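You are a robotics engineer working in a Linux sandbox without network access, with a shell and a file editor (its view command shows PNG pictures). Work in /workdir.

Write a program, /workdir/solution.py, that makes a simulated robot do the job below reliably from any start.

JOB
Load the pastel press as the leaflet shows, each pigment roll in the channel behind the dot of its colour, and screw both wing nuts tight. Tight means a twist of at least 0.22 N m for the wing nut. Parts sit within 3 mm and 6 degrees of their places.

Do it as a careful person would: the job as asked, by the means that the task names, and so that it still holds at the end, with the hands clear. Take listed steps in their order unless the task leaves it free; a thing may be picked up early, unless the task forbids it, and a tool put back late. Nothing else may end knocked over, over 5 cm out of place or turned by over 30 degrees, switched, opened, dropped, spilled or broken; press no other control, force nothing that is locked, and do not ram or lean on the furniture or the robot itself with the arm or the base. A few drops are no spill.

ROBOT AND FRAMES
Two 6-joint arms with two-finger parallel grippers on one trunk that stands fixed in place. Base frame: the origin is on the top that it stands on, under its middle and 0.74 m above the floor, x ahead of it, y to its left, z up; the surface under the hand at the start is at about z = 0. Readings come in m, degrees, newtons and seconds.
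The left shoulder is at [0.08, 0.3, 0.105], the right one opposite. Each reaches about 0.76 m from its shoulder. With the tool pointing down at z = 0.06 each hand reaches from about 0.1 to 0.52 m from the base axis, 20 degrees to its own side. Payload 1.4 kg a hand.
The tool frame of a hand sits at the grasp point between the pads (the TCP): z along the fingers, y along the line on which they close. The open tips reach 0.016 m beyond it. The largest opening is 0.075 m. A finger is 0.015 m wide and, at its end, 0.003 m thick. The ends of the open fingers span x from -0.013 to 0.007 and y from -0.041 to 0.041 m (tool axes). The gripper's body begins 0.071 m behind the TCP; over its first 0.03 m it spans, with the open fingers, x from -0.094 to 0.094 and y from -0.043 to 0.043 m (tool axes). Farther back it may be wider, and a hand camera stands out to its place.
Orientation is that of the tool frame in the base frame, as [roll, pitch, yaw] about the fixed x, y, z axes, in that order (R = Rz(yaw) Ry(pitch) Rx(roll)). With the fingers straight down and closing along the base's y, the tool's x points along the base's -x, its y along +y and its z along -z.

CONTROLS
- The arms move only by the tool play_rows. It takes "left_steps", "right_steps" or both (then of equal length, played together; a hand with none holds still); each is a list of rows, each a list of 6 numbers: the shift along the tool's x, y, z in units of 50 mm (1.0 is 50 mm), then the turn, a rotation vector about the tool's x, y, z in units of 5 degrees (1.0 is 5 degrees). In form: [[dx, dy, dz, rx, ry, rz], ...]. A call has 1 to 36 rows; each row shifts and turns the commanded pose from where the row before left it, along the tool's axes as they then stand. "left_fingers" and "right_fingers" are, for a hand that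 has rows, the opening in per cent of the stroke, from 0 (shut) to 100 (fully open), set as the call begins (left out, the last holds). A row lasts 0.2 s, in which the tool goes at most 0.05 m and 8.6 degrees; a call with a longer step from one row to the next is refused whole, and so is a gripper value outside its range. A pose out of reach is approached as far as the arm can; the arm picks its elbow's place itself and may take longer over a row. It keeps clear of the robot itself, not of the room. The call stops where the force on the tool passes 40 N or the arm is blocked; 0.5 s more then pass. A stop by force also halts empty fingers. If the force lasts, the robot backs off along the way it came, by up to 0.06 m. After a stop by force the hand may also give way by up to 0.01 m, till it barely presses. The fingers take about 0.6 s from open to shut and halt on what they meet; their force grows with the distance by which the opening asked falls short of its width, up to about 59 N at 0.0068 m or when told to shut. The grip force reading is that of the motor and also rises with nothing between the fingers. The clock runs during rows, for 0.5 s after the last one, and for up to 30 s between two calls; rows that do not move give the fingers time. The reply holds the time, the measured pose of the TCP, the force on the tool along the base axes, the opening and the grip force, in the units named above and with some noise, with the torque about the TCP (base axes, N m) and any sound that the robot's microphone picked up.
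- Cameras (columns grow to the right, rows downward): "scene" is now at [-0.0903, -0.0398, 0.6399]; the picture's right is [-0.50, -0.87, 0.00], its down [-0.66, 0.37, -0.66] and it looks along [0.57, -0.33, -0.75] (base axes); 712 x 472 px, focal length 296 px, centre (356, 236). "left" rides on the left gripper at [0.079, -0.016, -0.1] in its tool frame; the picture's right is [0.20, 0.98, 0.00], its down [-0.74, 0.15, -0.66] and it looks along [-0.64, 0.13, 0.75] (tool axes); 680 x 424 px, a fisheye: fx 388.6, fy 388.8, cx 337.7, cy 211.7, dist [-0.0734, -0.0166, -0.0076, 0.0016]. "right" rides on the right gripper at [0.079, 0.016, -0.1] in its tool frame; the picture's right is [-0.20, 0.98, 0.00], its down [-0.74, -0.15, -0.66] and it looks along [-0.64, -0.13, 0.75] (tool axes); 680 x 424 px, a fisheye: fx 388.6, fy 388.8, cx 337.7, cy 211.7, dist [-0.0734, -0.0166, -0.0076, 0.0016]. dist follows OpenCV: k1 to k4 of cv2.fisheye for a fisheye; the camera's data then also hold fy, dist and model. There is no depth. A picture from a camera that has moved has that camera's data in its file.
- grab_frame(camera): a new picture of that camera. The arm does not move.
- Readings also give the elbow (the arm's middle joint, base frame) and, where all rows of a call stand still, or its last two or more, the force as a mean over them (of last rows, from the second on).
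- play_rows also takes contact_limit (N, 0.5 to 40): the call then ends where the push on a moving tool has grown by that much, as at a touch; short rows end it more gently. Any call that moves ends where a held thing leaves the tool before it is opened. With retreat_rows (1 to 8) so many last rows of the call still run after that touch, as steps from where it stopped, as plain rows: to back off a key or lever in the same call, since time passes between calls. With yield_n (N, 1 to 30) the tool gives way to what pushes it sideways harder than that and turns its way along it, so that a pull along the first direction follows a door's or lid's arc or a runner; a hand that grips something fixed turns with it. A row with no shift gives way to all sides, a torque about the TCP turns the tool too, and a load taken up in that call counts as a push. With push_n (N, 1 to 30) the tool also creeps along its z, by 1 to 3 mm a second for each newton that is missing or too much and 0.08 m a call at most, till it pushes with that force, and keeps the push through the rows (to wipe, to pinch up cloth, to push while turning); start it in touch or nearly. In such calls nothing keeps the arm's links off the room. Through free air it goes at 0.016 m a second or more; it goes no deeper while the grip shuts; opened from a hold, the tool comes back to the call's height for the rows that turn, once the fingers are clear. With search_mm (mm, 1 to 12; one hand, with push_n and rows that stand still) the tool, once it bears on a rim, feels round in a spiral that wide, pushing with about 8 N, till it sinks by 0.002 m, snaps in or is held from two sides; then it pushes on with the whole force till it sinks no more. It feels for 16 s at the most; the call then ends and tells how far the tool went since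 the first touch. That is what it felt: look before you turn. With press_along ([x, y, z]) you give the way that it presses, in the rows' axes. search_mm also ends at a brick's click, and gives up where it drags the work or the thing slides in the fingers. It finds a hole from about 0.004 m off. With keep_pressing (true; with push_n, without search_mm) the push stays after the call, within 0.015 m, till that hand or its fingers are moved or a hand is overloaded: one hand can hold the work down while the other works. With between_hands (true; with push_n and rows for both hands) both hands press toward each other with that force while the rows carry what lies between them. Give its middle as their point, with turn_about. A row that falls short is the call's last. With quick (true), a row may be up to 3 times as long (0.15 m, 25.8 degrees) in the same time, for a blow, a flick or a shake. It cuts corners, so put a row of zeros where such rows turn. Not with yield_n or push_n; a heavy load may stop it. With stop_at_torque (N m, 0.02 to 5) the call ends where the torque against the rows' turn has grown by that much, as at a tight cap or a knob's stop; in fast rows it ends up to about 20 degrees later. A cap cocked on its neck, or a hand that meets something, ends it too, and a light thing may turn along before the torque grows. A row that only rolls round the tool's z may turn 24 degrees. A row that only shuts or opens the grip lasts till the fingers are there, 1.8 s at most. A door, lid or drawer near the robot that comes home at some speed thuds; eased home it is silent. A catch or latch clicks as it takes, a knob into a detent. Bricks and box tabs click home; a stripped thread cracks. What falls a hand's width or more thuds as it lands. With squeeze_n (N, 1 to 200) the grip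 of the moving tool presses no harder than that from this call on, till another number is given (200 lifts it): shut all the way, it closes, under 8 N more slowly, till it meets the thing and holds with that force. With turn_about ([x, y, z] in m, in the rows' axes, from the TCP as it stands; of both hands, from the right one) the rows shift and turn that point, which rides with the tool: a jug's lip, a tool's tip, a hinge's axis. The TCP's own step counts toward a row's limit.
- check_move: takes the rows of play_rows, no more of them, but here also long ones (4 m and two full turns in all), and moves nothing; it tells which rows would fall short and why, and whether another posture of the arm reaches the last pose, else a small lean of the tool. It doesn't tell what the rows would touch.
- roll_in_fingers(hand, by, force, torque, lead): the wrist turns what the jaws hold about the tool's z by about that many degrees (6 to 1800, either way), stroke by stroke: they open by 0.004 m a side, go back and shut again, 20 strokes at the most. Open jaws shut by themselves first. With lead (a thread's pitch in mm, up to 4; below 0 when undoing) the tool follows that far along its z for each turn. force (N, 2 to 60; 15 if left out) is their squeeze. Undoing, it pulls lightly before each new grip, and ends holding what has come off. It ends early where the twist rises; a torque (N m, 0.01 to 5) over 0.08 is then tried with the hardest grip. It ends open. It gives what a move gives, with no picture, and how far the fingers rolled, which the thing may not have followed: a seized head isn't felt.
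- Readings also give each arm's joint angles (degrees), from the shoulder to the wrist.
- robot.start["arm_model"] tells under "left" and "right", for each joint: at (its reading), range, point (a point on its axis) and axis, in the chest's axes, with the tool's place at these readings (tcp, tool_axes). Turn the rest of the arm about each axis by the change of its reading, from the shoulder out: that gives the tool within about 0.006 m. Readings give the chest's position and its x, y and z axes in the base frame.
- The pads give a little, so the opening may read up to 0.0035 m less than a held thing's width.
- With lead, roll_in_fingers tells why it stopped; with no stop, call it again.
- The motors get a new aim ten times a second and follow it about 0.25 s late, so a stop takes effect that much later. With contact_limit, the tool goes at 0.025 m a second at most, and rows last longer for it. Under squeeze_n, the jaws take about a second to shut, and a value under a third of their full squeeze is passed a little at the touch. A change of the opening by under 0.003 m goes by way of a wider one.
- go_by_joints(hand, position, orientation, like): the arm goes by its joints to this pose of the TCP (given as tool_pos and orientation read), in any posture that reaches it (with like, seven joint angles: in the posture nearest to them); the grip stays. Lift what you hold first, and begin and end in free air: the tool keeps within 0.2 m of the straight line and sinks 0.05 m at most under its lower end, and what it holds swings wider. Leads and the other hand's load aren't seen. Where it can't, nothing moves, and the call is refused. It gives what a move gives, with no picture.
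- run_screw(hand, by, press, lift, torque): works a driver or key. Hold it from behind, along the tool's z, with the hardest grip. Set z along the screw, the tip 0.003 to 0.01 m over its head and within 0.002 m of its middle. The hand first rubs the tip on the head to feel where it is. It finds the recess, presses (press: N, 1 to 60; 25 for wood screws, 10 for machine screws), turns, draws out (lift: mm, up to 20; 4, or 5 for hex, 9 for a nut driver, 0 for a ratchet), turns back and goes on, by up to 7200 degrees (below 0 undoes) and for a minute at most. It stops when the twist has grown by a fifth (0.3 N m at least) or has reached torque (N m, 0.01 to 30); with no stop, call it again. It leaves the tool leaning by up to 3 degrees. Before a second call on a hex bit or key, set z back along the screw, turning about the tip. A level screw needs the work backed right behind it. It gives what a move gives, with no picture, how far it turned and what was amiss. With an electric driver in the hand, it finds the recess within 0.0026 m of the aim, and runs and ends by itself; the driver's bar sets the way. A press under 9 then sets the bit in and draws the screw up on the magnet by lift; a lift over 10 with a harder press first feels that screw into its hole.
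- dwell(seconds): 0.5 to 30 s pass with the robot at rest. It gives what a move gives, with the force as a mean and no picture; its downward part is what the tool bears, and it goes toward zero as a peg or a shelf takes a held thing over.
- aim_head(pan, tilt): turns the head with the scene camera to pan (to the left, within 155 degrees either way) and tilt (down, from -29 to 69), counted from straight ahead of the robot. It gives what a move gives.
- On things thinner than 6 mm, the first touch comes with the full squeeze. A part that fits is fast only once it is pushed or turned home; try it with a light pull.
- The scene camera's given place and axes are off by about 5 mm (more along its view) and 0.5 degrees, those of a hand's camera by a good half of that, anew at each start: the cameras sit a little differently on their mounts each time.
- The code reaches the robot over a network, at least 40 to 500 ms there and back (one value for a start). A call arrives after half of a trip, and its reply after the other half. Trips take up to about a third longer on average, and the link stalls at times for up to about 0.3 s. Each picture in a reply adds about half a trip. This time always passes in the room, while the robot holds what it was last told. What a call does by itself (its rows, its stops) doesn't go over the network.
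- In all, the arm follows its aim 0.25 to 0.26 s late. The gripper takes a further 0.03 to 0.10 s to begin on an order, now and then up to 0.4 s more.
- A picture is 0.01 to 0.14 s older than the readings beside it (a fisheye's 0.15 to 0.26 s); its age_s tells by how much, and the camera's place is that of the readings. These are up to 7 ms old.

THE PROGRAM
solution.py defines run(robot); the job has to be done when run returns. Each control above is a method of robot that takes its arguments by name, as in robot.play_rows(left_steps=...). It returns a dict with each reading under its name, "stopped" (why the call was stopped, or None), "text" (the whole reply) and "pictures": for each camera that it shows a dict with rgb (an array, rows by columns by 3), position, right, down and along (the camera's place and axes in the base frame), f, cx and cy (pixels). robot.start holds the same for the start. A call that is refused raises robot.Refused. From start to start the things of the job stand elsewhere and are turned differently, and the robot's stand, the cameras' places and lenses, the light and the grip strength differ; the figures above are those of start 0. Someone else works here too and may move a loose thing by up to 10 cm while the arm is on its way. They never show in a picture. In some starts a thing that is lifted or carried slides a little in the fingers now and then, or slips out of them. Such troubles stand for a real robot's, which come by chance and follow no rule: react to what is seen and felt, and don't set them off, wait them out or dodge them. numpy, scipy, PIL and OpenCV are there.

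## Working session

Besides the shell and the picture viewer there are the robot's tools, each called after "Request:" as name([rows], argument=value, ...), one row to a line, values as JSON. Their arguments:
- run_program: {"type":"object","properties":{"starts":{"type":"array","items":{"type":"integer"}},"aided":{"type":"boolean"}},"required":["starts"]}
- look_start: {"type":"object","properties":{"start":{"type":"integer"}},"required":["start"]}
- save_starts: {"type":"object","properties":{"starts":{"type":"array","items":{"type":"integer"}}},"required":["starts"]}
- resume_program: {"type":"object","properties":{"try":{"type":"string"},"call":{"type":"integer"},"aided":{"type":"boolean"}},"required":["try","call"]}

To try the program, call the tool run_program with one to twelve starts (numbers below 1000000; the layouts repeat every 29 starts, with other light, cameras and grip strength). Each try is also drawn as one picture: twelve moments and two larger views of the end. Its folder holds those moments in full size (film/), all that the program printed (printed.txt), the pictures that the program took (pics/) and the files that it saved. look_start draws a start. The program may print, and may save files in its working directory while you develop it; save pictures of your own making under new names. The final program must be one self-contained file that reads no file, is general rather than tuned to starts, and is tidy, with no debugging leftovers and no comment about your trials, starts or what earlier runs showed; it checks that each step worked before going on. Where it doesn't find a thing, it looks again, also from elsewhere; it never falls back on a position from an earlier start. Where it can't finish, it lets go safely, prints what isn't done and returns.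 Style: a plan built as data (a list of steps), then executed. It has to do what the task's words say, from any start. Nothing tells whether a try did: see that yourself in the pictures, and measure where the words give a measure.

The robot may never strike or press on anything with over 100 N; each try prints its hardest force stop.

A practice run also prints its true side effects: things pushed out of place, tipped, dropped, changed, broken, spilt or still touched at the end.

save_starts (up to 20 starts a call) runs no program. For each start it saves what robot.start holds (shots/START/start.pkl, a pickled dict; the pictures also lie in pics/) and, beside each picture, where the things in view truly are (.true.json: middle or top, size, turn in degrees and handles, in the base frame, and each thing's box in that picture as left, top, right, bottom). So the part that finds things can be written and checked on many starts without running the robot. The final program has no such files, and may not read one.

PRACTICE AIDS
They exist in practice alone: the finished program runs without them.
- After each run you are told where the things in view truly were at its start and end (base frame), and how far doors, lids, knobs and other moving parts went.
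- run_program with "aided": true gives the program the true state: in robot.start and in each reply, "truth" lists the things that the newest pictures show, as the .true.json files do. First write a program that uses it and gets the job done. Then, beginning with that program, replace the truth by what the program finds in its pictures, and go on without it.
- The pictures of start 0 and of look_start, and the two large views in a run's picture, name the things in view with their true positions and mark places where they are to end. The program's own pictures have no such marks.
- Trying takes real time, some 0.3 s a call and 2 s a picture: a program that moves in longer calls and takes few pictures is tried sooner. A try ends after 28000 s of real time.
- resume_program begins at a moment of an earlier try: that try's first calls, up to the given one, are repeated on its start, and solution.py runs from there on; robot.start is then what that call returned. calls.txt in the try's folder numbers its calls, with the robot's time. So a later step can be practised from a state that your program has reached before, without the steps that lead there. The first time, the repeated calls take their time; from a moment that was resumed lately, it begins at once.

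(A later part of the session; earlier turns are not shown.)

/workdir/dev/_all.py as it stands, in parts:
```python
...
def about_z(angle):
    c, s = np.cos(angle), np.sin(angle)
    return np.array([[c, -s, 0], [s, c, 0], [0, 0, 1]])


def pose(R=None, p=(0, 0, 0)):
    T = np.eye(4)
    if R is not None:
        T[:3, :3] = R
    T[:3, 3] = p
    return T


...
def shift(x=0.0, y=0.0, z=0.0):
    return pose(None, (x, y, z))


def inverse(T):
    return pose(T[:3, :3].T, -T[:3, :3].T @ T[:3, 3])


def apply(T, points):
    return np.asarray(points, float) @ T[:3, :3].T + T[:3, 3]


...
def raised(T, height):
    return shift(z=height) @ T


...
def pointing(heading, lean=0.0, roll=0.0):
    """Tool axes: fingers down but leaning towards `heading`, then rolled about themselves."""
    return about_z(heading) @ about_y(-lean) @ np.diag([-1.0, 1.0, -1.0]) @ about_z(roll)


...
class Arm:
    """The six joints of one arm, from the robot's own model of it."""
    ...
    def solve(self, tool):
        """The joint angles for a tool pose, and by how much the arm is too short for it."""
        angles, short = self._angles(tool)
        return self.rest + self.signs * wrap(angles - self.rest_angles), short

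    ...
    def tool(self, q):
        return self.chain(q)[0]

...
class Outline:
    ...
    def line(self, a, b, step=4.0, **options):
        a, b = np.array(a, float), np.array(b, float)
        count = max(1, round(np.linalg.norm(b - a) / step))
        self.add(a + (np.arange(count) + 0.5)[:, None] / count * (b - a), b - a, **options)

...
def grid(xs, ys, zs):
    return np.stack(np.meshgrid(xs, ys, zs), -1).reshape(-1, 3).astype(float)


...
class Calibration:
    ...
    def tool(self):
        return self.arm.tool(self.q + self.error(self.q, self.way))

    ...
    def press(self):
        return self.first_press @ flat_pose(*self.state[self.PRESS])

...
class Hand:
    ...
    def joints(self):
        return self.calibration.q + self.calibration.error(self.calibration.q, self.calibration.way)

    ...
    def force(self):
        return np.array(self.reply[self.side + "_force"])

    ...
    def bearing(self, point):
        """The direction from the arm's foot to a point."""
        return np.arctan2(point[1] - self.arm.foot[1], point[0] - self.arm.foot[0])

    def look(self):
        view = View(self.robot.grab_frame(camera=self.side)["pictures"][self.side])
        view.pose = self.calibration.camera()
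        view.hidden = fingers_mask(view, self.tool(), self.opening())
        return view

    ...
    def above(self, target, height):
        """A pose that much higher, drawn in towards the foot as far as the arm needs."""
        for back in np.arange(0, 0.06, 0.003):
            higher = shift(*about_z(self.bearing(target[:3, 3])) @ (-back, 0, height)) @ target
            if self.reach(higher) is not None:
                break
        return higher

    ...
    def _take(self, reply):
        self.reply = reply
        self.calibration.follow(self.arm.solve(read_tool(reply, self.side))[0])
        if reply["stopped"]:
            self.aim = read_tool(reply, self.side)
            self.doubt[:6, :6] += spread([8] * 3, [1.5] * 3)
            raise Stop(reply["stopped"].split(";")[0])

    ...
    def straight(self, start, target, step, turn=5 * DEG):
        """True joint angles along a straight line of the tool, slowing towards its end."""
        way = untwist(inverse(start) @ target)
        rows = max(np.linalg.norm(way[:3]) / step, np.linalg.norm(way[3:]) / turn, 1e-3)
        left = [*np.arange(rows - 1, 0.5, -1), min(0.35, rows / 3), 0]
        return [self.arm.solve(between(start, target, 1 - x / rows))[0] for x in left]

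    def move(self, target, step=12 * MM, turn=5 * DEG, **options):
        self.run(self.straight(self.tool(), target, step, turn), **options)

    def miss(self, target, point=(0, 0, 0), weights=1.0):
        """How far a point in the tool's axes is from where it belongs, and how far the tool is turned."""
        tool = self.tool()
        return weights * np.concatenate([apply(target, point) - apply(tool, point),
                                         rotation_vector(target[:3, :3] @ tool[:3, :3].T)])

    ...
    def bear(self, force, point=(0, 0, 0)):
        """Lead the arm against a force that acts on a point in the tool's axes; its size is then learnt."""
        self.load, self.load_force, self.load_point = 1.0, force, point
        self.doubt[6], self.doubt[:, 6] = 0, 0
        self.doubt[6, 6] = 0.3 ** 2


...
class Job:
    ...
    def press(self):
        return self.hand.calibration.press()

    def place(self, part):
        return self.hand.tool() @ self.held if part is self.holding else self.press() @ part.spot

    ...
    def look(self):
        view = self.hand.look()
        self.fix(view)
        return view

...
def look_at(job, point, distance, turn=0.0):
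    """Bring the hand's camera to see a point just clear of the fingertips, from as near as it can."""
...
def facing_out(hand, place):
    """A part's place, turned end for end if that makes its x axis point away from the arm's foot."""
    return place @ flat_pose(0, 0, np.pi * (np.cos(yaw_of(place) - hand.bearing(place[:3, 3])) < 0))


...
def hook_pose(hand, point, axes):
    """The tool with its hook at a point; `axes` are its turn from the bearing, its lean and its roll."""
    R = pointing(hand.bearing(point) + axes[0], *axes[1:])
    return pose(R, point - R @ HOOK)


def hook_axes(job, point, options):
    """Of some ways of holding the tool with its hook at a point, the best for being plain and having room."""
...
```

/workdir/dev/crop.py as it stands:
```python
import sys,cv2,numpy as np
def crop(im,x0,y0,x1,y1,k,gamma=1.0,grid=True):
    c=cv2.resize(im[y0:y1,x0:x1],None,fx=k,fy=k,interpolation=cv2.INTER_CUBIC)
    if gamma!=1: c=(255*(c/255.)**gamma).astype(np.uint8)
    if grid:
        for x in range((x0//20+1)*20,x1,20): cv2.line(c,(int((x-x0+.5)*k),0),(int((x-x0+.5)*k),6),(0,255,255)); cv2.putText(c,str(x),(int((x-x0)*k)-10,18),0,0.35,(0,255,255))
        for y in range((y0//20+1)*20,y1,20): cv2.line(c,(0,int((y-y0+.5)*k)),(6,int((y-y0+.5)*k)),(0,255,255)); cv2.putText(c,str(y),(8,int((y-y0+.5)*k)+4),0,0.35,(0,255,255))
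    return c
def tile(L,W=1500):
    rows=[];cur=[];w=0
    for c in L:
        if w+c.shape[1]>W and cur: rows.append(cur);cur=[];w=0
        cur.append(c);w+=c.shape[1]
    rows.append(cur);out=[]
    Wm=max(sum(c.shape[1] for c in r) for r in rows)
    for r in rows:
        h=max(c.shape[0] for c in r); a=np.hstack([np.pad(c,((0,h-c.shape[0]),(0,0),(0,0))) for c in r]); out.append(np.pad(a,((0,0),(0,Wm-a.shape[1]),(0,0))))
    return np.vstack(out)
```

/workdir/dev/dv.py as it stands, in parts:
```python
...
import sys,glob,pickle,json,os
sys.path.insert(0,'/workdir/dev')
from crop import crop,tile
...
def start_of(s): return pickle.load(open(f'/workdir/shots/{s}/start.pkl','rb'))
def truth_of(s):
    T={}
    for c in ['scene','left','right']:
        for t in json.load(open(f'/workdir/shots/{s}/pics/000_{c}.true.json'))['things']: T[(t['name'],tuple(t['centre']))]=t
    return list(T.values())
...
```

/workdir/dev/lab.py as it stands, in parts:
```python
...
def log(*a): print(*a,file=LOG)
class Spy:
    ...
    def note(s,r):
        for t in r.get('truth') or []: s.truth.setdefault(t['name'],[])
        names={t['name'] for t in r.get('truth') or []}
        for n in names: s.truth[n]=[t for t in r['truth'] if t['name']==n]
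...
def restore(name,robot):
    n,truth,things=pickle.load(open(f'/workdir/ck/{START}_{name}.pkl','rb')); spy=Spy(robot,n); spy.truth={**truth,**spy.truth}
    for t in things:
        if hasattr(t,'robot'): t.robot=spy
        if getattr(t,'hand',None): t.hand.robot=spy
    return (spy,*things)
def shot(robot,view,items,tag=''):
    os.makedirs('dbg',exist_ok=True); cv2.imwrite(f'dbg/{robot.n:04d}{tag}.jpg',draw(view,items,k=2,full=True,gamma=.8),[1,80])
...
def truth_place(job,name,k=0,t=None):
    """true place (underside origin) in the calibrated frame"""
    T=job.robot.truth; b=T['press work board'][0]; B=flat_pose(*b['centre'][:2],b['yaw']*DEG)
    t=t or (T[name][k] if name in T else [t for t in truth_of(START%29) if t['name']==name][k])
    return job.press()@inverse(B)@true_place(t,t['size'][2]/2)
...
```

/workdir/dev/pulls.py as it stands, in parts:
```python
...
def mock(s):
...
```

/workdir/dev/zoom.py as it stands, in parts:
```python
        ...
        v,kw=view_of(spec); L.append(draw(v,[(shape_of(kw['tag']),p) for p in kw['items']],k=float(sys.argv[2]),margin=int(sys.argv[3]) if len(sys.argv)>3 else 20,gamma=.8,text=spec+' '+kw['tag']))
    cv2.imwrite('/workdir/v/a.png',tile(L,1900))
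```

```bash
cd /workdir/dev; cat > /tmp/lay.py <<'E'
import sys; sys.path.insert(0,'/workdir/dev')
from pulls import *
dv.DEV=lambda *a,**k:None
ims=[]
for s in range(29):
    job=mock(s); hand=job.hand; foot=hand.arm.foot; im=np.full((300,310,3),255,np.uint8); k=520; c=apply(job.press(),(-.13,0,0))
    def px(p): return (int(155-(p[1]-c[1])*k),int(150-(p[0]-c[0])*k))
    def box(P,a,b,col,w=1): cv2.polylines(im,[np.array([px(p) for p in apply(P,[(-a,-b,0),(a,-b,0),(a,b,0),(-a,b,0)])])],True,col,w,cv2.LINE_AA)
    for r in (.5,.6,.7): cv2.circle(im,px(foot),int(r*k),(200,200,200),1)
    box(job.press(),.38,.15,(0,0,0)); box(job.press()@shift(0,-.006),.111,.061,(0,0,0))
    box(job.press()@job.leaflet@shift(0,.0965),.21,.0965,(200,120,0))
    for m,col in ((job.lower,(0,160,0)),(job.upper,(160,0,160))):
        box(job.place(m),.083,.029,col,2); cv2.line(im,px(foot),px(job.place(m)[:3,3]),col,1)
    cv2.putText(im,str(s),(5,20),0,.7,(0,0,0),2); ims.append(im)
cv2.imwrite('/workdir/v/a.png',tile(ims,1900))
E
python /tmp/lay.py
```

```text
(no output)
```

View /workdir/v/a.png

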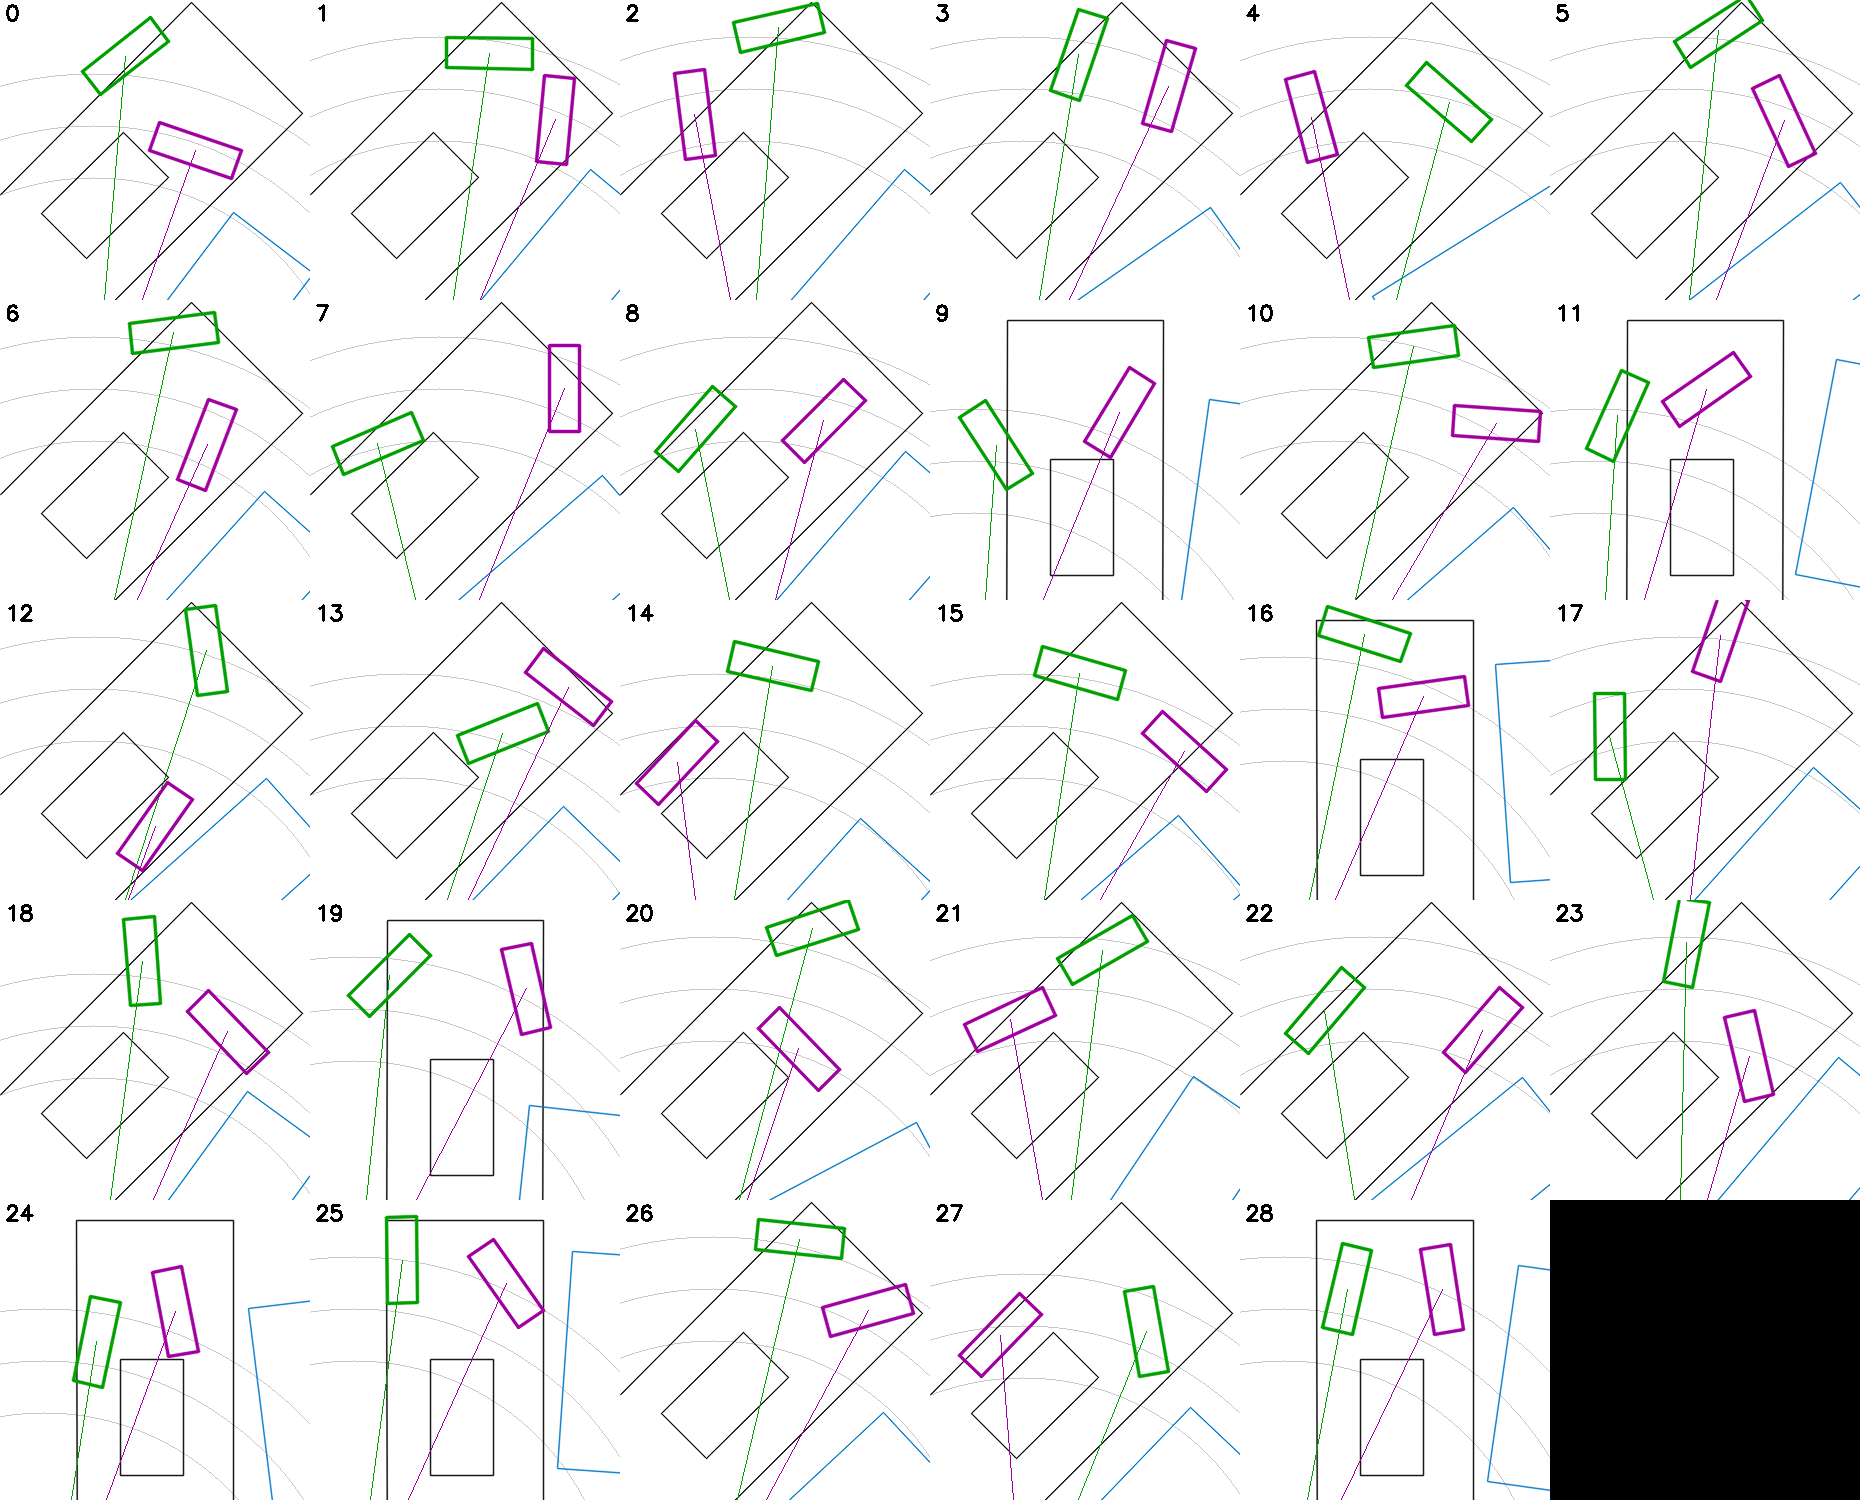

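```bash
cd /workdir/runs; grep -E "STEP|pull|hooked|over hole|STOP|TROUBLE|CHECK" 027_start183/log.txt | sed -n '/STEP 10/,$p' | cut -c1-170 | head -50; echo; grep -E "STEP|pull|hooked|over hole|STOP|TROUBLE|CHECK" 027_start187/log.txt | sed -n '/STEP 10/,/STEP 11/p' | cut -c1-170 | head -60; cd ../dev; python -c "
from dv import *
st=start_of(0); print(st['arm_model']['right']['range'], st['arm_model']['right']['at']); a=Arm(st,'right'); print(a.upper_arm,a.forearm,a.wrist_link,a.wrist,a.shoulder)
for t in truth_of(9): print(t['name'],t['centre'],t['size'],t.get('yaw'))"
```

```text
STEP 10 set the upper mould on the studs cpu 39
278 pull plan seen=178. solved=1. hook=[69.  0. 20.] axes=[ 0. 50. 50.] steps=23.
280 pull plan seen=119. solved=1. hook=[69.  0. 20.] axes=[ 0. 50. 50.] steps=35.
285 over hole miss=[ 0.3 -0.3  0.5  0.  -0.3  0. ]
287 hooked miss=[-0.1  0.3  1.   0.  -0.  -0.1] F=[ 3.7 -1.   3.8]
288 pulling goal=2. lag=-13.27 drag=3.624 miss=[13.6 20.1 16.4  1.1 -2.8  3.4]
291 pull plan seen=192. solved=1. hook=[69.  0. 20.] axes=[ 0. 50. 50.] steps=26.
293 pull plan seen=214. solved=1. hook=[69.  0. 20.] axes=[ 0. 50. 50.] steps=25.
301 over hole miss=[ 1.3 -1.9  6.6 -0.5 -0.6 -0. ]
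303 hooked miss=[ 2.4 -0.9  2.7 -0.2 -0.8  0. ] F=[-1.7  1.2  3.9]
304 pulling goal=2. lag=-15.884 drag=3.624 miss=[ 5.6 20.8 -3.   2.2  0.   2.8]
305 pulling goal=4. lag=-17.051 drag=2.83 miss=[ -7.3 -17.4  -3.3  -1.9   1.   -2.7]
306 pulling goal=6. lag=-7.718 drag=1.977 miss=[12.9  5.3 16.1 -1.  -3.1  0.8]
309 pull plan seen=108. solved=1. hook=[69.  0. 20.] axes=[ 0. 50. 70.] steps=25.
311 pull plan seen=104. solved=1. hook=[69.  0. 20.] axes=[ 0. 45. 70.] steps=23.
318 over hole miss=[-0.5  0.1  0.6 -0.2  0.2 -0.1]
320 hooked miss=[ 1.8 -0.4  1.4 -0.1 -0.8  0.1] F=[ 1.1 -0.7  5.6]
321 pulling goal=2. lag=3.327 drag=3.624 miss=[ 3.7 -2.4 -0.7 -0.6 -1.1 -0.5]
322 pulling goal=4. lag=-23.536 drag=3.79 miss=[18.6 23.4 17.9  0.8 -3.6  3.5]
325 pull plan seen=95. solved=1. hook=[69.  0. 20.] axes=[ 0. 45. 70.] steps=31.
327 pull plan seen=93. solved=1. hook=[69.  0. 20.] axes=[ 0. 45. 70.] steps=26.
335 over hole miss=[-0.1  0.  -2.3  0.4  0.1  0.1]
337 hooked miss=[ 2.  -2.6  1.9 -0.4 -0.9 -0.4] F=[ 2.6 -1.   3.9]
338 pulling goal=2. lag=-23.05 drag=3.624 miss=[19.9 21.4 18.   0.8 -3.9  3.6]
341 pull plan seen=123. solved=1. hook=[69.  0. 20.] axes=[ 0. 45. 70.] steps=23.
343 pull plan seen=154. solved=1. hook=[69.  0. 20.] axes=[ 0. 45. 70.] steps=29.
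351 over hole miss=[-0.   0.  -0.8 -0.1  0.3 -0.3]
353 hooked miss=[ 0.5 -0.7 -3.8 -0.1  0.1 -0.2] F=[ 1.7 -0.5  7.1]
354 pulling goal=2. lag=-6.887 drag=3.624 miss=[-6.9  0.8 -6.6  0.5  1.9 -0.1]
355 pulling goal=4. lag=-25.844 drag=3.28 miss=[ 3.3 27.5 -6.3  2.6  1.3  3.5]
356 pulling goal=6. lag=-19.523 drag=1.987 miss=[ -9.3 -17.3  -5.8  -1.5   1.3  -2.4]
357 pulling goal=8. lag=-8.122 drag=1.011 miss=[ 7.2  5.2 14.3 -0.4 -1.9  0.4]
360 pull plan seen=95. solved=1. hook=[69.  0. 20.] axes=[ 0. 50. 90.] steps=23.
362 pull plan seen=116. solved=1. hook=[69.  0. 20.] axes=[ 0. 50. 70.] steps=23.
370 over hole miss=[ 1.1 -0.7  5.7  0.  -0.2 -0. ]
372 hooked miss=[ 1.6 -0.6  2.  -0.1 -0.5  0.1] F=[-3.3  1.9  3. ]
373 pulling goal=2. lag=-17.686 drag=3.624 miss=[18.6 19.1 17.9  0.9 -3.9  3.7]
374 TROUBLE why=set the upper mould on the studs: the upper mould cannot be brought within grasp @ fit_mould
377 pull plan seen=112. solved=1. hook=[69.  0. 20.] axes=[ 0. 50. 50.] steps=24.
379 pull plan seen=99. solved=1. hook=[69.  0. 20.] axes=[ 0. 50. 70.] steps=23.
386 over hole miss=[ 0.2 -0.2  0.4  0.1 -0.3  0.1]
388 hooked miss=[ 1.1 -1.3  1.1 -0.3 -0.4 -0.3] F=[-0.7  0.1  3.2]
   STOP 389 stopped in row 5 (left hand): the force on the tool passed its limit at 40 N (the readings are from after the stop); the commanded pose is now the measured on
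389 TROUBLE why=set the upper mould on the studs: stopped in row 5 (left hand): the force on the tool passed its limit at 40 N (the readings are f @ fit_mould>pull_closer
392 pull plan seen=110. solved=1. hook=[69.  0. 20.] axes=[ 0. 45. 70.] steps=24.
394 pull plan seen=94. solved=1. hook=[69.  0. 20.] axes=[ 0. 50. 70.] steps=24.
402 over hole miss=[ 0.1 -0.1 -0.1  0.5  0.  -0.3]
404 hooked miss=[ 2.8 -0.8  1.1 -0.1 -1.   0. ] F=[2.  0.  4.4]
405 pulling goal=2. lag=-5.68 drag=3.624 miss=[ 4.  10.5 -2.1  1.1 -0.2  1.6]
406 pulling goal=4. lag=-17.349 drag=3.34 miss=[19.6 17.7 17.1  0.9 -4.   2.9]

STEP 10 set the upper mould on the studs cpu 26
143 pull plan seen=28. solved=1. hook=[-69.   0.  20.] axes=[ 15.  60. -70.] steps=20.
160 pull plan seen=30. solved=1. hook=[-69.   0.  20.] axes=[ 15.  60. -70.] steps=20.
167 over hole miss=[ 0.3 -0.1  0.1 -0.   0.3 -0.5]
169 hooked miss=[ 3.5  0.3  0.7 -0.5 -0.8  0.1] F=[-1.   0.6  4.1]
170 pulling goal=2. lag=-1.154 drag=3.624 miss=[ 0.8 -0.9 -0.3 -0.2 -0.2 -0.6]
171 pulling goal=4. lag=-5.167 drag=3.566 miss=[ 6.1  1.6 -2.1  0.1 -0.8  0.6]
172 pulling goal=6. lag=-17.516 drag=3.308 miss=[ 11.3 -13.4  17.7  -2.6  -3.6   0.1]
175 pull plan seen=29. solved=1. hook=[-69.   0.  20.] axes=[ 15.  55. -50.] steps=18.
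177 pull plan seen=21. solved=1. hook=[-69.   0.  20.] axes=[  0.  55. -70.] steps=18.
182 over hole miss=[-0.4 -0.6 -0.2 -0.  -0.2 -0.1]
184 hooked miss=[ 1.5  0.3  0.8 -0.2 -0.3  0.2] F=[-0.9  0.5  5.8]
185 pulling goal=2. lag=2.729 drag=3.624 miss=[-1.6  2.3  0.8  0.5  0.4 -0.2]
186 pulling goal=4. lag=0.381 drag=3.76 miss=[-1.7 -1.7 -0.2  0.3  0.1 -0.2]
187 pulling goal=6. lag=-3.838 drag=3.779 miss=[ 3.1 -2.3 -1.2 -0.6 -0.5  0.3]
188 pulling goal=8. lag=-20.004 drag=3.588 miss=[ 13.5 -14.7  17.3  -3.2  -3.8  -0.4]
191 pull plan seen=18. solved=1. hook=[-69.   0.  20.] axes=[15. 55.  0.] steps=15.
193 pull plan seen=17. solved=1. hook=[-69.   0.  20.] axes=[15. 55.  0.] steps=14.
198 over hole miss=[-0.1  0.  -0.9 -0.  -0.1 -0.1]
200 hooked miss=[-2.6  0.  -2.2  0.   0.7 -0.2] F=[-0.8 -0.4  4.3]
201 pulling goal=2. lag=-8.931 drag=3.624 miss=[  2.9 -10.4  -0.9  -1.7  -0.9  -1.1]
202 pulling goal=4. lag=-22.428 drag=3.177 miss=[21.1 -7.7 17.8 -2.4 -5.3  0.4]
205 pull plan seen=18. solved=1. hook=[-69.   0.  20.] axes=[15. 55.  0.] steps=15.
207 pull plan seen=17. solved=1. hook=[-69.   0.  20.] axes=[15. 55.  0.] steps=14.
215 over hole miss=[-0.5  0.8 -1.8 -0.4  0.2  0.3]
217 hooked miss=[-1.7  1.4 -2.6  0.3  0.5  0.1] F=[ 3.1 -2.   4.1]
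218 pulling goal=2. lag=-1.382 drag=3.624 miss=[ 0.  -2.4 -1.9 -0.2  0.  -0.5]
219 pulling goal=4. lag=-2.508 drag=3.555 miss=[-0.4 -4.3 -1.9 -0.5  0.3 -0.6]
220 pulling goal=6. lag=-18.256 drag=3.43 miss=[16.1 -8.8 16.5 -2.6 -3.9 -0.2]
223 pull plan seen=16. solved=1. hook=[-69.   0.  20.] axes=[ 0. 50.  0.] steps=13.
225 pull plan seen=16. solved=1. hook=[-69.   0.  20.] axes=[ 0. 50.  0.] steps=13.
232 over hole miss=[-0.3  0.2  1.2  0.5 -0.1 -0.1]
234 hooked miss=[ 3.3 -1.6  1.7 -0.8 -0.8 -0.3] F=[ 2.9 -1.2  6.2]
235 pulling goal=2. lag=-2.215 drag=3.624 miss=[ 0.7 -2.3  0.8 -0.6  0.  -0.1]
236 pulling goal=4. lag=1.375 drag=3.513 miss=[-1.3  0.6 -1.9  0.3  0.2 -0.1]
237 pulling goal=6. lag=-5.164 drag=3.582 miss=[ 1.9 -4.8 -1.7 -1.2 -0.2 -0.4]
238 pulling goal=8. lag=-17.094 drag=3.324 miss=[14.5 -9.1 17.4 -2.4 -4.1 -0.3]
241 pull plan seen=13. solved=1. hook=[-69.   0.  20.] axes=[ 0. 45.  0.] steps=10.
243 pull plan seen=13. solved=1. hook=[-69.   0.  20.] axes=[ 0. 45.  0.] steps=10.
251 over hole miss=[ 1.5 -0.8  2.   0.4  0.2  0.1]
253 hooked miss=[ 1.1 -2.2  1.4 -0.5 -0.3 -0.2] F=[ 1.3 -1.5  3.3]
254 pulling goal=2. lag=0.043 drag=3.624 miss=[-1.  -1.   0.2 -0.2  0.2 -0.2]
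255 pulling goal=4. lag=-2.791 drag=3.626 miss=[ 2.5 -1.4 -2.4 -0.3 -0.6 -0.1]
   STOP 256 stopped in row 3 (right hand): the force on the tool passed its limit at 40 N (the readings are from after the stop); the commanded pose is now the measured o
256 TROUBLE why=set the upper mould on the studs: stopped in row 3 (right hand): the force on the tool passed its limit at 40 N (the readings are  @ fit_mould>pull_closer
259 pull plan seen=11. solved=1. hook=[-69.   0.  20.] axes=[ 0. 40.  0.] steps=8.
261 pull plan seen=11. solved=1. hook=[-69.   0.  20.] axes=[ 0. 40.  0.] steps=8.
269 over hole miss=[ 0.6  0.3  3.6 -0.2 -0.4  0.2]
271 hooked miss=[ 1.   0.1  3.3 -0.4 -0.1  0.1] F=[-0.4  0.5  3.1]
272 pulling goal=2. lag=1.804 drag=3.624 miss=[-3.1 -0.4  2.2  0.1  0.6 -0.1]
273 pulling goal=4. lag=4.301 drag=3.714 miss=[-3.   3.1  0.1  0.5  0.8  0.2]
274 pulling goal=6. lag=-16.025 drag=3.929 miss=[13.7 -9.  19.  -2.1 -3.7 -0.3]
CHECKPOINT s11 306
STEP 11 screw the far wing nut tight cpu 44
[[-148.0, 173.0], [-88.0, 118.0], [0.0, 0.0], [2.0, 175.0], [-88.0, 88.0], [2.0, 178.0], [-118.0, 118.0]] [0.45, 25.95, 0.0, 73.28, 82.3, 89.09, 0.24]
0.26400723430185963 0.25220144597063954 [-0.    0.07] [-0.04 -0.   -0.17] [0.02 0.1 ]
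lower mould [0.689, 0.258, 0.017] [0.166, 0.058, 0.018] -147.0
steel-backed upper mould [0.752, 0.02, 0.02] [0.166, 0.058, 0.02] 149.0
blue pigment roll [0.29, 0.052, 0.026] [0.016, 0.045, 0.016] 180.0
yellow pigment roll [0.235, 0.052, 0.026] [0.016, 0.045, 0.016] 180.0
red pigment roll [0.345, 0.052, 0.026] [0.016, 0.045, 0.016] 180.0
wing nut [0.33, 0.167, 0.023] [0.041, 0.018, 0.025] 180.0
wing nut [0.245, 0.167, 0.023] [0.041, 0.018, 0.025] 180.0
leaflet [0.556, -0.219, 0.133] [0.42, 0.193, 0.265] 172.0
press bed [0.55, 0.093, 0.042] [0.19, 0.092, 0.064] 180.0
press work board [0.55, 0.087, 0.011] [0.76, 0.3, 0.021] 180.0
```

```bash
cd /workdir; grep CHECKPOINT runs/027_start187/log.txt runs/027_start183/log.txt runs/027_start185/log.txt runs/027_start198/log.txt runs/027_start190/log.txt runs/027_start180/log.txt runs/027_start174/log.txt| awk '{printf "%s %s %s; ", substr($1,15,3),$2,$3}'; ls ck | wc -l; mkdir -p ck027; cp ck/1[789]*_s*.pkl ck027/
cat > solution.py <<'E'
import sys; sys.path.insert(0,'/workdir/dev')
from lab import *
def slide(job,point,axes,N,direction,dist=.05,step=.006,tag=''):
    hand=job.hand
    T=hook_pose(hand,point,np.array(axes)*DEG)
    low=apply(T,np.vstack([FINGER[:3],FINGER[:3]*(1,-1,1)])*MM)[:,2].min(); T=raised(T,point[2]-low)
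    hand.go(raised(T,.02),0,.012); hand.move(raised(T,.006),.004); hand.move(T,.002,free=False)
    F0=hand.force(); hand.bear(N*UP,HOOK); hand.run([hand.arm.solve(T)[0]]*3,free=False)
    log(tag,axes,'N',N,'pressed',hand.miss(T,HOOK)[:3]/MM,'F',hand.force(),F0)
    way=about_z(hand.bearing(point)+direction*DEG)@(1,0,0); aim=T
    for k in range(1,7):
        goal=shift(*way*k*dist/6)@T
        hand.run(hand.straight(aim,goal,step),free=False); aim=goal; m=hand.miss(goal,HOOK)[:3]
        log('   cmd',round(k*dist/6/MM,1),'lag',round(m@way/MM,1),'z',round(m[2]/MM,1),'F along',round(hand.force()@way,1),'Fz',round(hand.force()[2],1))
    for _ in range(2):
        hand.reply=job.robot.dwell(seconds=3); hand._take(hand.reply); log('   dwell lag',round(hand.miss(goal,HOOK)[:3]@way/MM,1))
    hand.bear(np.zeros(3)); hand.run([hand.joints()]*2,free=False); hand.move(raised(hand.tool(),.03),.008)
@guarded
def run(robot):
    robot,job=restore('s10',robot); hand=job.hand
    P=apply(job.press(),(-.22,-.03,.0105)); log('r',np.linalg.norm(P[:2]-hand.arm.foot))
    slide(job,P+(0,0,.03),(0,45,0),0,180,.07,tag='air')
    slide(job,P,(0,45,0),5,180,.07,tag='board')
    slide(job,P,(0,55,60),5,180,.07,tag='board')
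E
```

```text
187 s5 24; 187 s6 77; 187 s7 99; 187 s8 119; 187 s9 139; 187 s10 141; 187 s11 306; 183 s5 34; 183 s6 211; 183 s7 233; 183 s8 254; 183 s9 274; 183 s10 276; 185 s5 24; 185 s6 98; 185 s7 119; 185 s8 139; 185 s9 162; 185 s10 164; 198 s5 34; 198 s6 99; 198 s7 121; 198 s8 143; 198 s9 165; 198 s10 167; 190 s5 41; 180 s5 86; 180 s6 138; 180 s7 158; 180 s8 183; 180 s9 204; 180 s10 206; 180 s11 230; 174 s5 32; 174 s6 103; 174 s7 122; 174 s8 145; 174 s9 167; 174 s10 169; 174 s11 245; 174 s12 425; 174 s13 522; 174 s14 534; 174 s15 541; 173
```

Request:
resume_program(try="027_start187", call=141, aided=true)

```text
start 187: the program ran to its end; ended at 338 s after 0 calls; force stops 0; side effects: none; picture: runs/028_start187/film.png
truly, at the start (base frame, m): lower mould middle [0.645, -0.492, 0.019], turned 112.0 degrees; steel-backed upper mould middle [0.734, -0.618, 0.02], turned 52.0 degrees; blue pigment roll middle [0.313, -0.168, 0.026], turned 135.0 degrees; yellow pigment roll middle [0.274, -0.129, 0.026], turned 135.0 degrees; red pigment roll middle [0.374, -0.295, 0.018], turned 116.0 degrees; wing nut middle [0.422, -0.115, 0.023], turned 135.0 degrees; wing nut middle [0.375, -0.069, 0.023], turned -81.0 degrees; press work board middle [0.521, -0.327, 0.011], turned 135.0 degrees; press bed middle [0.525, -0.323, 0.042], turned 135.0 degrees; leaflet middle [0.286, -0.531, 0.133], turned 136.0 degrees
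truly, at the end (base frame, m): lower mould middle [0.521, -0.328, 0.033], turned 135.0 degrees; steel-backed upper mould middle [0.734, -0.618, 0.02], turned 52.0 degrees; blue pigment roll middle [0.546, -0.352, 0.042], turned 135.0 degrees; yellow pigment roll middle [0.522, -0.327, 0.042], turned 135.0 degrees; red pigment roll middle [0.498, -0.303, 0.042], turned 135.0 degrees; wing nut middle [0.422, -0.115, 0.023], turned 135.0 degrees; wing nut middle [0.375, -0.069, 0.023], turned -81.0 degrees; press bed middle [0.525, -0.323, 0.042], turned 135.0 degrees; press work board middle [0.521, -0.327, 0.011], turned 135.0 degrees; leaflet middle [0.282, -0.537, 0.133], turned 138.0 degrees
FAILED Trouble a pose is out of reach
```

```bash
cd /workdir; cat runs/028_start187/log.txt | tail -12; cat solution.py | tail -8
```

```text
    try: f(robot)
         ~^^^^^^^
  File "solution.py", line 22, in run
    slide(job,P+(0,0,.03),(0,45,0),0,180,.07,tag='air')
    ~~~~~^^^^^^^^^^^^^^^^^^^^^^^^^^^^^^^^^^^^^^^^^^^^^^
  File "solution.py", line 7, in slide
    hand.go(raised(T,.02),0,.012); hand.move(raised(T,.006),.004); hand.move(T,.002,free=False)
    ~~~~~~~^^^^^^^^^^^^^^^^^^^^^^
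  File "/workdir/dev/_all.py", line 1241, in go
    raise Trouble("a pose is out of reach")
dv.Trouble: a pose is out of reach

    hand.bear(np.zeros(3)); hand.run([hand.joints()]*2,free=False); hand.move(raised(hand.tool(),.03),.008)
@guarded
def run(robot):
    robot,job=restore('s10',robot); hand=job.hand
    P=apply(job.press(),(-.22,-.03,.0105)); log('r',np.linalg.norm(P[:2]-hand.arm.foot))
    slide(job,P+(0,0,.03),(0,45,0),0,180,.07,tag='air')
    slide(job,P,(0,45,0),5,180,.07,tag='board')
    slide(job,P,(0,55,60),5,180,.07,tag='board')
```

```bash
cd /workdir; sed -i 's/(-.22,-.03,.0105)/(-.205,.05,.0105)/' solution.py; head -3 runs/028_start187/log.txt
```

```text
r 0.6594794360999892
Traceback (most recent call last):
  File "/workdir/dev/lab.py", line 67, in run
```

Request:
resume_program(try="027_start187", call=141, aided=true)

```text
start 187: the program ran to its end; ended at 438 s after 42 calls; force stops 0; side effects: none; picture: runs/029_start187/film.png
truly, at the start (base frame, m): lower mould middle [0.645, -0.492, 0.019], turned 112.0 degrees; steel-backed upper mould middle [0.734, -0.618, 0.02], turned 52.0 degrees; blue pigment roll middle [0.313, -0.168, 0.026], turned 135.0 degrees; yellow pigment roll middle [0.274, -0.129, 0.026], turned 135.0 degrees; red pigment roll middle [0.374, -0.295, 0.018], turned 116.0 degrees; wing nut middle [0.422, -0.115, 0.023], turned 135.0 degrees; wing nut middle [0.375, -0.069, 0.023], turned -81.0 degrees; press work board middle [0.521, -0.327, 0.011], turned 135.0 degrees; press bed middle [0.525, -0.323, 0.042], turned 135.0 degrees; leaflet middle [0.286, -0.531, 0.133], turned 136.0 degrees
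truly, at the end (base frame, m): lower mould middle [0.521, -0.328, 0.033], turned 135.0 degrees; steel-backed upper mould middle [0.734, -0.618, 0.02], turned 52.0 degrees; blue pigment roll middle [0.546, -0.352, 0.042], turned 135.0 degrees; yellow pigment roll middle [0.522, -0.327, 0.042], turned 135.0 degrees; red pigment roll middle [0.498, -0.303, 0.042], turned 135.0 degrees; wing nut middle [0.422, -0.115, 0.023], turned 135.0 degrees; wing nut middle [0.375, -0.069, 0.023], turned -81.0 degrees; press bed middle [0.525, -0.323, 0.042], turned 135.0 degrees; press work board middle [0.521, -0.327, 0.011], turned 135.0 degrees; leaflet middle [0.282, -0.537, 0.133], turned 138.0 degrees
```

```bash
cd /workdir; cat $(ls -d runs/* | tail -1)/log.txt
```

```text
r 0.6082397425222603
air (0, 45, 0) N 0 pressed [ 0.24 -0.76 -1.31] F [0.2 0.6 0.5] [-2.7  1.8 -0.5]
   cmd 11.7 lag -2.0 z 7.1 F along 2.7 Fz -1.0
   cmd 23.3 lag -0.8 z 8.4 F along 1.3 Fz -0.7
   cmd 35.0 lag 0.6 z 5.7 F along 1.6 Fz -0.5
   cmd 46.7 lag -0.5 z 4.1 F along 1.3 Fz -0.9
   cmd 58.3 lag -0.4 z 3.8 F along -1.1 Fz -1.0
   cmd 70.0 lag 0.3 z 3.8 F along -1.2 Fz 0.5
   dwell lag 0.3
   dwell lag 0.2
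board (0, 45, 0) N 5 pressed [2.07 0.06 2.19] F [ 2.1 -2.   4.5] [ 3.6 -0.8  0.2]
   cmd 11.7 lag 2.9 z 3.1 F along 0.8 Fz 4.7
   cmd 23.3 lag 2.3 z 3.2 F along -1.2 Fz 5.3
   cmd 35.0 lag 2.9 z 3.1 F along 0.5 Fz 5.5
   cmd 46.7 lag 3.5 z 2.6 F along -3.3 Fz 4.6
   cmd 58.3 lag 1.8 z 2.8 F along -0.6 Fz 4.0
   cmd 70.0 lag 1.8 z 3.1 F along 1.2 Fz 4.8
   dwell lag 1.9
   dwell lag 1.8
board (0, 55, 60) N 5 pressed [ 2.31 -0.24  4.7 ] F [ 0.9 -0.1  5.5] [ 0.4 -0.3  0.7]
   cmd 11.7 lag -0.0 z 5.3 F along -0.5 Fz 4.4
   cmd 23.3 lag -0.1 z 5.3 F along 0.3 Fz 4.5
   cmd 35.0 lag -0.5 z 5.2 F along -1.4 Fz 4.8
   cmd 46.7 lag -1.3 z 5.2 F along 1.1 Fz 4.5
   cmd 58.3 lag -1.7 z 4.9 F along -0.8 Fz 4.1
   cmd 70.0 lag -2.4 z 4.8 F along 0.4 Fz 3.5
   dwell lag -2.5
   dwell lag -2.5
```

```bash
cd /workdir; python - <<'E'
s=open('solution.py').read()
i=s.index("    slide(job,P+(0,0,.03)")
s=s[:i]+"""    slide(job,P,(0,45,0),5,90,.06,tag='board')
    slide(job,P,(0,55,60),5,90,.06,tag='board')
    slide(job,P,(0,25+20,0),10,90,.06,tag='board')
"""
s=s.replace("for _ in range(2):\n        hand.reply","for _ in range(1):\n        hand.reply")
open('solution.py','w').write(s)
E
```

```text
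(no output)
```

Request:
resume_program(try="027_start187", call=141, aided=true)

```text
start 187: the program ran to its end; ended at 421 s after 36 calls; force stops 0; side effects: none; picture: runs/030_start187/film.png
truly, at the start (base frame, m): lower mould middle [0.645, -0.492, 0.019], turned 112.0 degrees; steel-backed upper mould middle [0.734, -0.618, 0.02], turned 52.0 degrees; blue pigment roll middle [0.313, -0.168, 0.026], turned 135.0 degrees; yellow pigment roll middle [0.274, -0.129, 0.026], turned 135.0 degrees; red pigment roll middle [0.374, -0.295, 0.018], turned 116.0 degrees; wing nut middle [0.422, -0.115, 0.023], turned 135.0 degrees; wing nut middle [0.375, -0.069, 0.023], turned -81.0 degrees; press work board middle [0.521, -0.327, 0.011], turned 135.0 degrees; press bed middle [0.525, -0.323, 0.042], turned 135.0 degrees; leaflet middle [0.286, -0.531, 0.133], turned 136.0 degrees
truly, at the end (base frame, m): lower mould middle [0.522, -0.328, 0.033], turned 135.0 degrees; steel-backed upper mould middle [0.734, -0.618, 0.02], turned 52.0 degrees; blue pigment roll middle [0.546, -0.351, 0.042], turned 135.0 degrees; yellow pigment roll middle [0.523, -0.327, 0.042], turned 135.0 degrees; red pigment roll middle [0.498, -0.303, 0.042], turned 135.0 degrees; wing nut middle [0.422, -0.115, 0.023], turned 135.0 degrees; wing nut middle [0.376, -0.068, 0.023], turned -81.0 degrees; press bed middle [0.526, -0.323, 0.042], turned 135.0 degrees; press work board middle [0.521, -0.327, 0.011], turned 135.0 degrees; leaflet middle [0.282, -0.537, 0.133], turned 138.0 degrees
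FAILED Stop stopped in row 6 (right hand): the arm was blocked (hand on something outside)
```

```bash
cd /workdir; cat $(ls -d runs/* | tail -1)/log.txt
```

```text
r 0.6082397425222603
board (0, 45, 0) N 5 pressed [ 1.52 -0.19  2.37] F [ 1.9 -0.2  5. ] [-0.4  1.1  0.3]
   cmd 10.0 lag 9.5 z 2.8 F along -1.4 Fz 2.2
   cmd 20.0 lag 17.8 z 2.7 F along -2.1 Fz 4.6
   cmd 30.0 lag 26.3 z 3.1 F along -3.0 Fz 4.1
   cmd 40.0 lag 28.1 z 3.3 F along -3.2 Fz 3.9
   cmd 50.0 lag 34.7 z 2.7 F along -3.7 Fz 4.7
   cmd 60.0 lag 37.3 z 2.9 F along -4.1 Fz 5.1
   dwell lag 37.3
board (0, 55, 60) N 5 pressed [ 3.04 -0.09  4.78] F [1.8 0.  5.1] [ 1.2 -1.2 -0.3]
   cmd 10.0 lag 3.7 z 5.2 F along -1.0 Fz 3.9
   cmd 20.0 lag 7.3 z 5.5 F along -2.3 Fz 5.8
   cmd 30.0 lag 16.9 z 5.3 F along -4.2 Fz 4.9
   cmd 40.0 lag 26.5 z 5.2 F along -6.6 Fz 5.6
   cmd 50.0 lag 36.9 z 5.2 F along -9.2 Fz 7.1
   cmd 60.0 lag 45.8 z 5.4 F along -12.8 Fz 8.7
   dwell lag 45.8
board (0, 45, 0) N 10 pressed [ 4.32 -1.01  4.49] F [ 0.1  0.4 11.6] [ 2.3 -1.3  0.5]
   cmd 10.0 lag 8.9 z 4.8 F along -0.7 Fz 9.6
   cmd 20.0 lag 18.0 z 4.8 F along -2.3 Fz 9.1
   cmd 30.0 lag 27.0 z 5.0 F along -3.6 Fz 8.9
   cmd 40.0 lag 35.9 z 4.7 F along -4.6 Fz 11.4
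   cmd 50.0 lag 45.1 z 5.1 F along -5.9 Fz 9.7
   STOP 177 stopped in row 6 (right hand): the arm was blocked (hand on something outside); the commanded pose is now the measured one
Traceback (most recent call last):
  File "/workdir/dev/lab.py", line 67, in run
    try: f(robot)
         ~^^^^^^^
  File "solution.py", line 24, in run
    slide(job,P,(0,25+20,0),10,90,.06,tag='board')
    ~~~~~^^^^^^^^^^^^^^^^^^^^^^^^^^^^^^^^^^^^^^^^^
  File "solution.py", line 13, in slide
    hand.run(hand.straight(aim,goal,step),free=False); aim=goal; m=hand.miss(goal,HOOK)[:3]
    ~~~~~~~~^^^^^^^^^^^^^^^^^^^^^^^^^^^^^^^^^^^^^^^^^
  File "/workdir/dev/_all.py", line 1215, in run
    self._play(commands + [commands[-1]] * 2 + [rest + 0.2 * push * self.FRICTION], **options)
    ~~~~~~~~~~^^^^^^^^^^^^^^^^^^^^^^^^^^^^^^^^^^^^^^^^^^^^^^^^^^^^^^^^^^^^^^^^^^^^^^^^^^^^^^^^
  File "/workdir/dev/_all.py", line 1198, in _play
    self._take(self.robot.play_rows(**{self.side + "_steps": rows[first:first + 36]}, **options))
    ~~~~~~~~~~^^^^^^^^^^^^^^^^^^^^^^^^^^^^^^^^^^^^^^^^^^^^^^^^^^^^^^^^^^^^^^^^^^^^^^^^^^^^^^^^^^^
  File "/workdir/dev/_all.py", line 1182, in _take
    raise Stop(reply["stopped"].split(";")[0])
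dv.Stop: stopped in row 6 (right hand): the arm was blocked (hand on something outside)
```

```bash
cd /workdir; cat > solution.py <<'E'
import sys; sys.path.insert(0,'/workdir/dev')
from lab import *
TIP=np.vstack([FINGER[:3],FINGER[:3]*(1,-1,1)])*MM
def where(job):
    v=job.hand.look(); P=truth_place(job,'steel-backed upper mould'); job.note(job.upper,facing_out(job.hand,P)); _=shot(job.robot,v,[(upper_outline,P)]); return job.place(job.upper)
def slide(job,local,N,direction,dist=.048,ff=0.,steps=4):
    hand=job.hand; P=where(job); point=apply(P,np.array(local)*MM)
    ways = grid(np.arange(-30, 31, 15), np.arange(35, 76, 5), (0, -25, 25, -50, 50, -70, 70, -90, 90)) * DEG
    axes=hook_axes(job,point,ways); R=pointing(hand.bearing(point)+axes[0],*axes[1:]); z=TIP@R[2]; tip=TIP[z<z.min()+.0003].mean(0)
    T=pose(R,point-R@tip)
    hand.go(hand.above(T,.025),0,.012); hand.move(raised(T,.006),.004); hand.move(T,.002,free=False)
    hand.bear(N*UP,tip); hand.run([hand.arm.solve(T)[0]]*3,free=False)
    log(job.robot.n,'axes',axes/DEG,'N',N,'dir',direction,'pressed',hand.miss(T,tip)[:3]/MM,'F',hand.force())
    way=about_z(hand.bearing(point)+direction*DEG)@(1,0,0); aim=T; P0=where(job); t0=apply(hand.tool(),tip)
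    hand.bear(N*UP-ff*way,tip)
    for k in range(1,steps+1):
        goal=shift(*way*k*dist/steps)@T
        hand.run(hand.straight(aim,goal,.005),free=False); aim=goal; m=hand.miss(goal,tip)[:3]; P=where(job); on=apply(inverse(P)@hand.tool(),tip)/MM
        log('   cmd',round(k*dist/steps/MM,1),'lag',round(m@way/MM,1),'F along',round(hand.force()@way,1),'Fz',round(hand.force()[2],1),'tip on mould',on.round(1),'mould point moved',((apply(P,np.array(local)*MM)-point)/MM).round(1))
        if abs(on[0])>76 or abs(on[1])>22: break
    hand.bear(np.zeros(3)); hand.run([hand.joints()]*2,free=False); hand.move(hand.above(hand.tool(),.03),.008)
@guarded
def run(robot):
    robot,job=restore('s10',robot); hand=job.hand
    look_at(job,apply(job.place(job.upper),(0,0,0)),.25)
    slide(job,(-54,0,20),8,180,.036,ff=4,steps=3)
    slide(job,(-54,0,20),12,180,.036,ff=6,steps=3)
E
```

```text
(no output)
```

Request:
resume_program(try="027_start187", call=141, aided=true)

```text
start 187: the program ran to its end; ended at 355 s after 7 calls; force stops 0; side effects: pastel press leaflet is still touched; picture: runs/031_start187/film.png
truly, at the start (base frame, m): lower mould middle [0.645, -0.492, 0.019], turned 112.0 degrees; steel-backed upper mould middle [0.734, -0.618, 0.02], turned 52.0 degrees; blue pigment roll middle [0.313, -0.168, 0.026], turned 135.0 degrees; yellow pigment roll middle [0.274, -0.129, 0.026], turned 135.0 degrees; red pigment roll middle [0.374, -0.295, 0.018], turned 116.0 degrees; wing nut middle [0.422, -0.115, 0.023], turned 135.0 degrees; wing nut middle [0.375, -0.069, 0.023], turned -81.0 degrees; press work board middle [0.521, -0.327, 0.011], turned 135.0 degrees; press bed middle [0.525, -0.323, 0.042], turned 135.0 degrees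; leaflet middle [0.286, -0.531, 0.133], turned 136.0 degrees
truly, at the end (base frame, m): lower mould middle [0.521, -0.328, 0.033], turned 135.0 degrees; steel-backed upper mould middle [0.734, -0.618, 0.02], turned 52.0 degrees; blue pigment roll middle [0.546, -0.352, 0.042], turned 135.0 degrees; yellow pigment roll middle [0.522, -0.327, 0.042], turned 135.0 degrees; red pigment roll middle [0.498, -0.303, 0.042], turned 135.0 degrees; wing nut middle [0.422, -0.115, 0.023], turned 135.0 degrees; wing nut middle [0.375, -0.069, 0.023], turned -81.0 degrees; press bed middle [0.525, -0.323, 0.042], turned 135.0 degrees; press work board middle [0.521, -0.327, 0.011], turned 135.0 degrees; leaflet middle [0.28, -0.543, 0.133], turned 139.0 degrees
FAILED Stop stopped in row 8 (right hand): the arm was blocked (upper arm on something outside)
```

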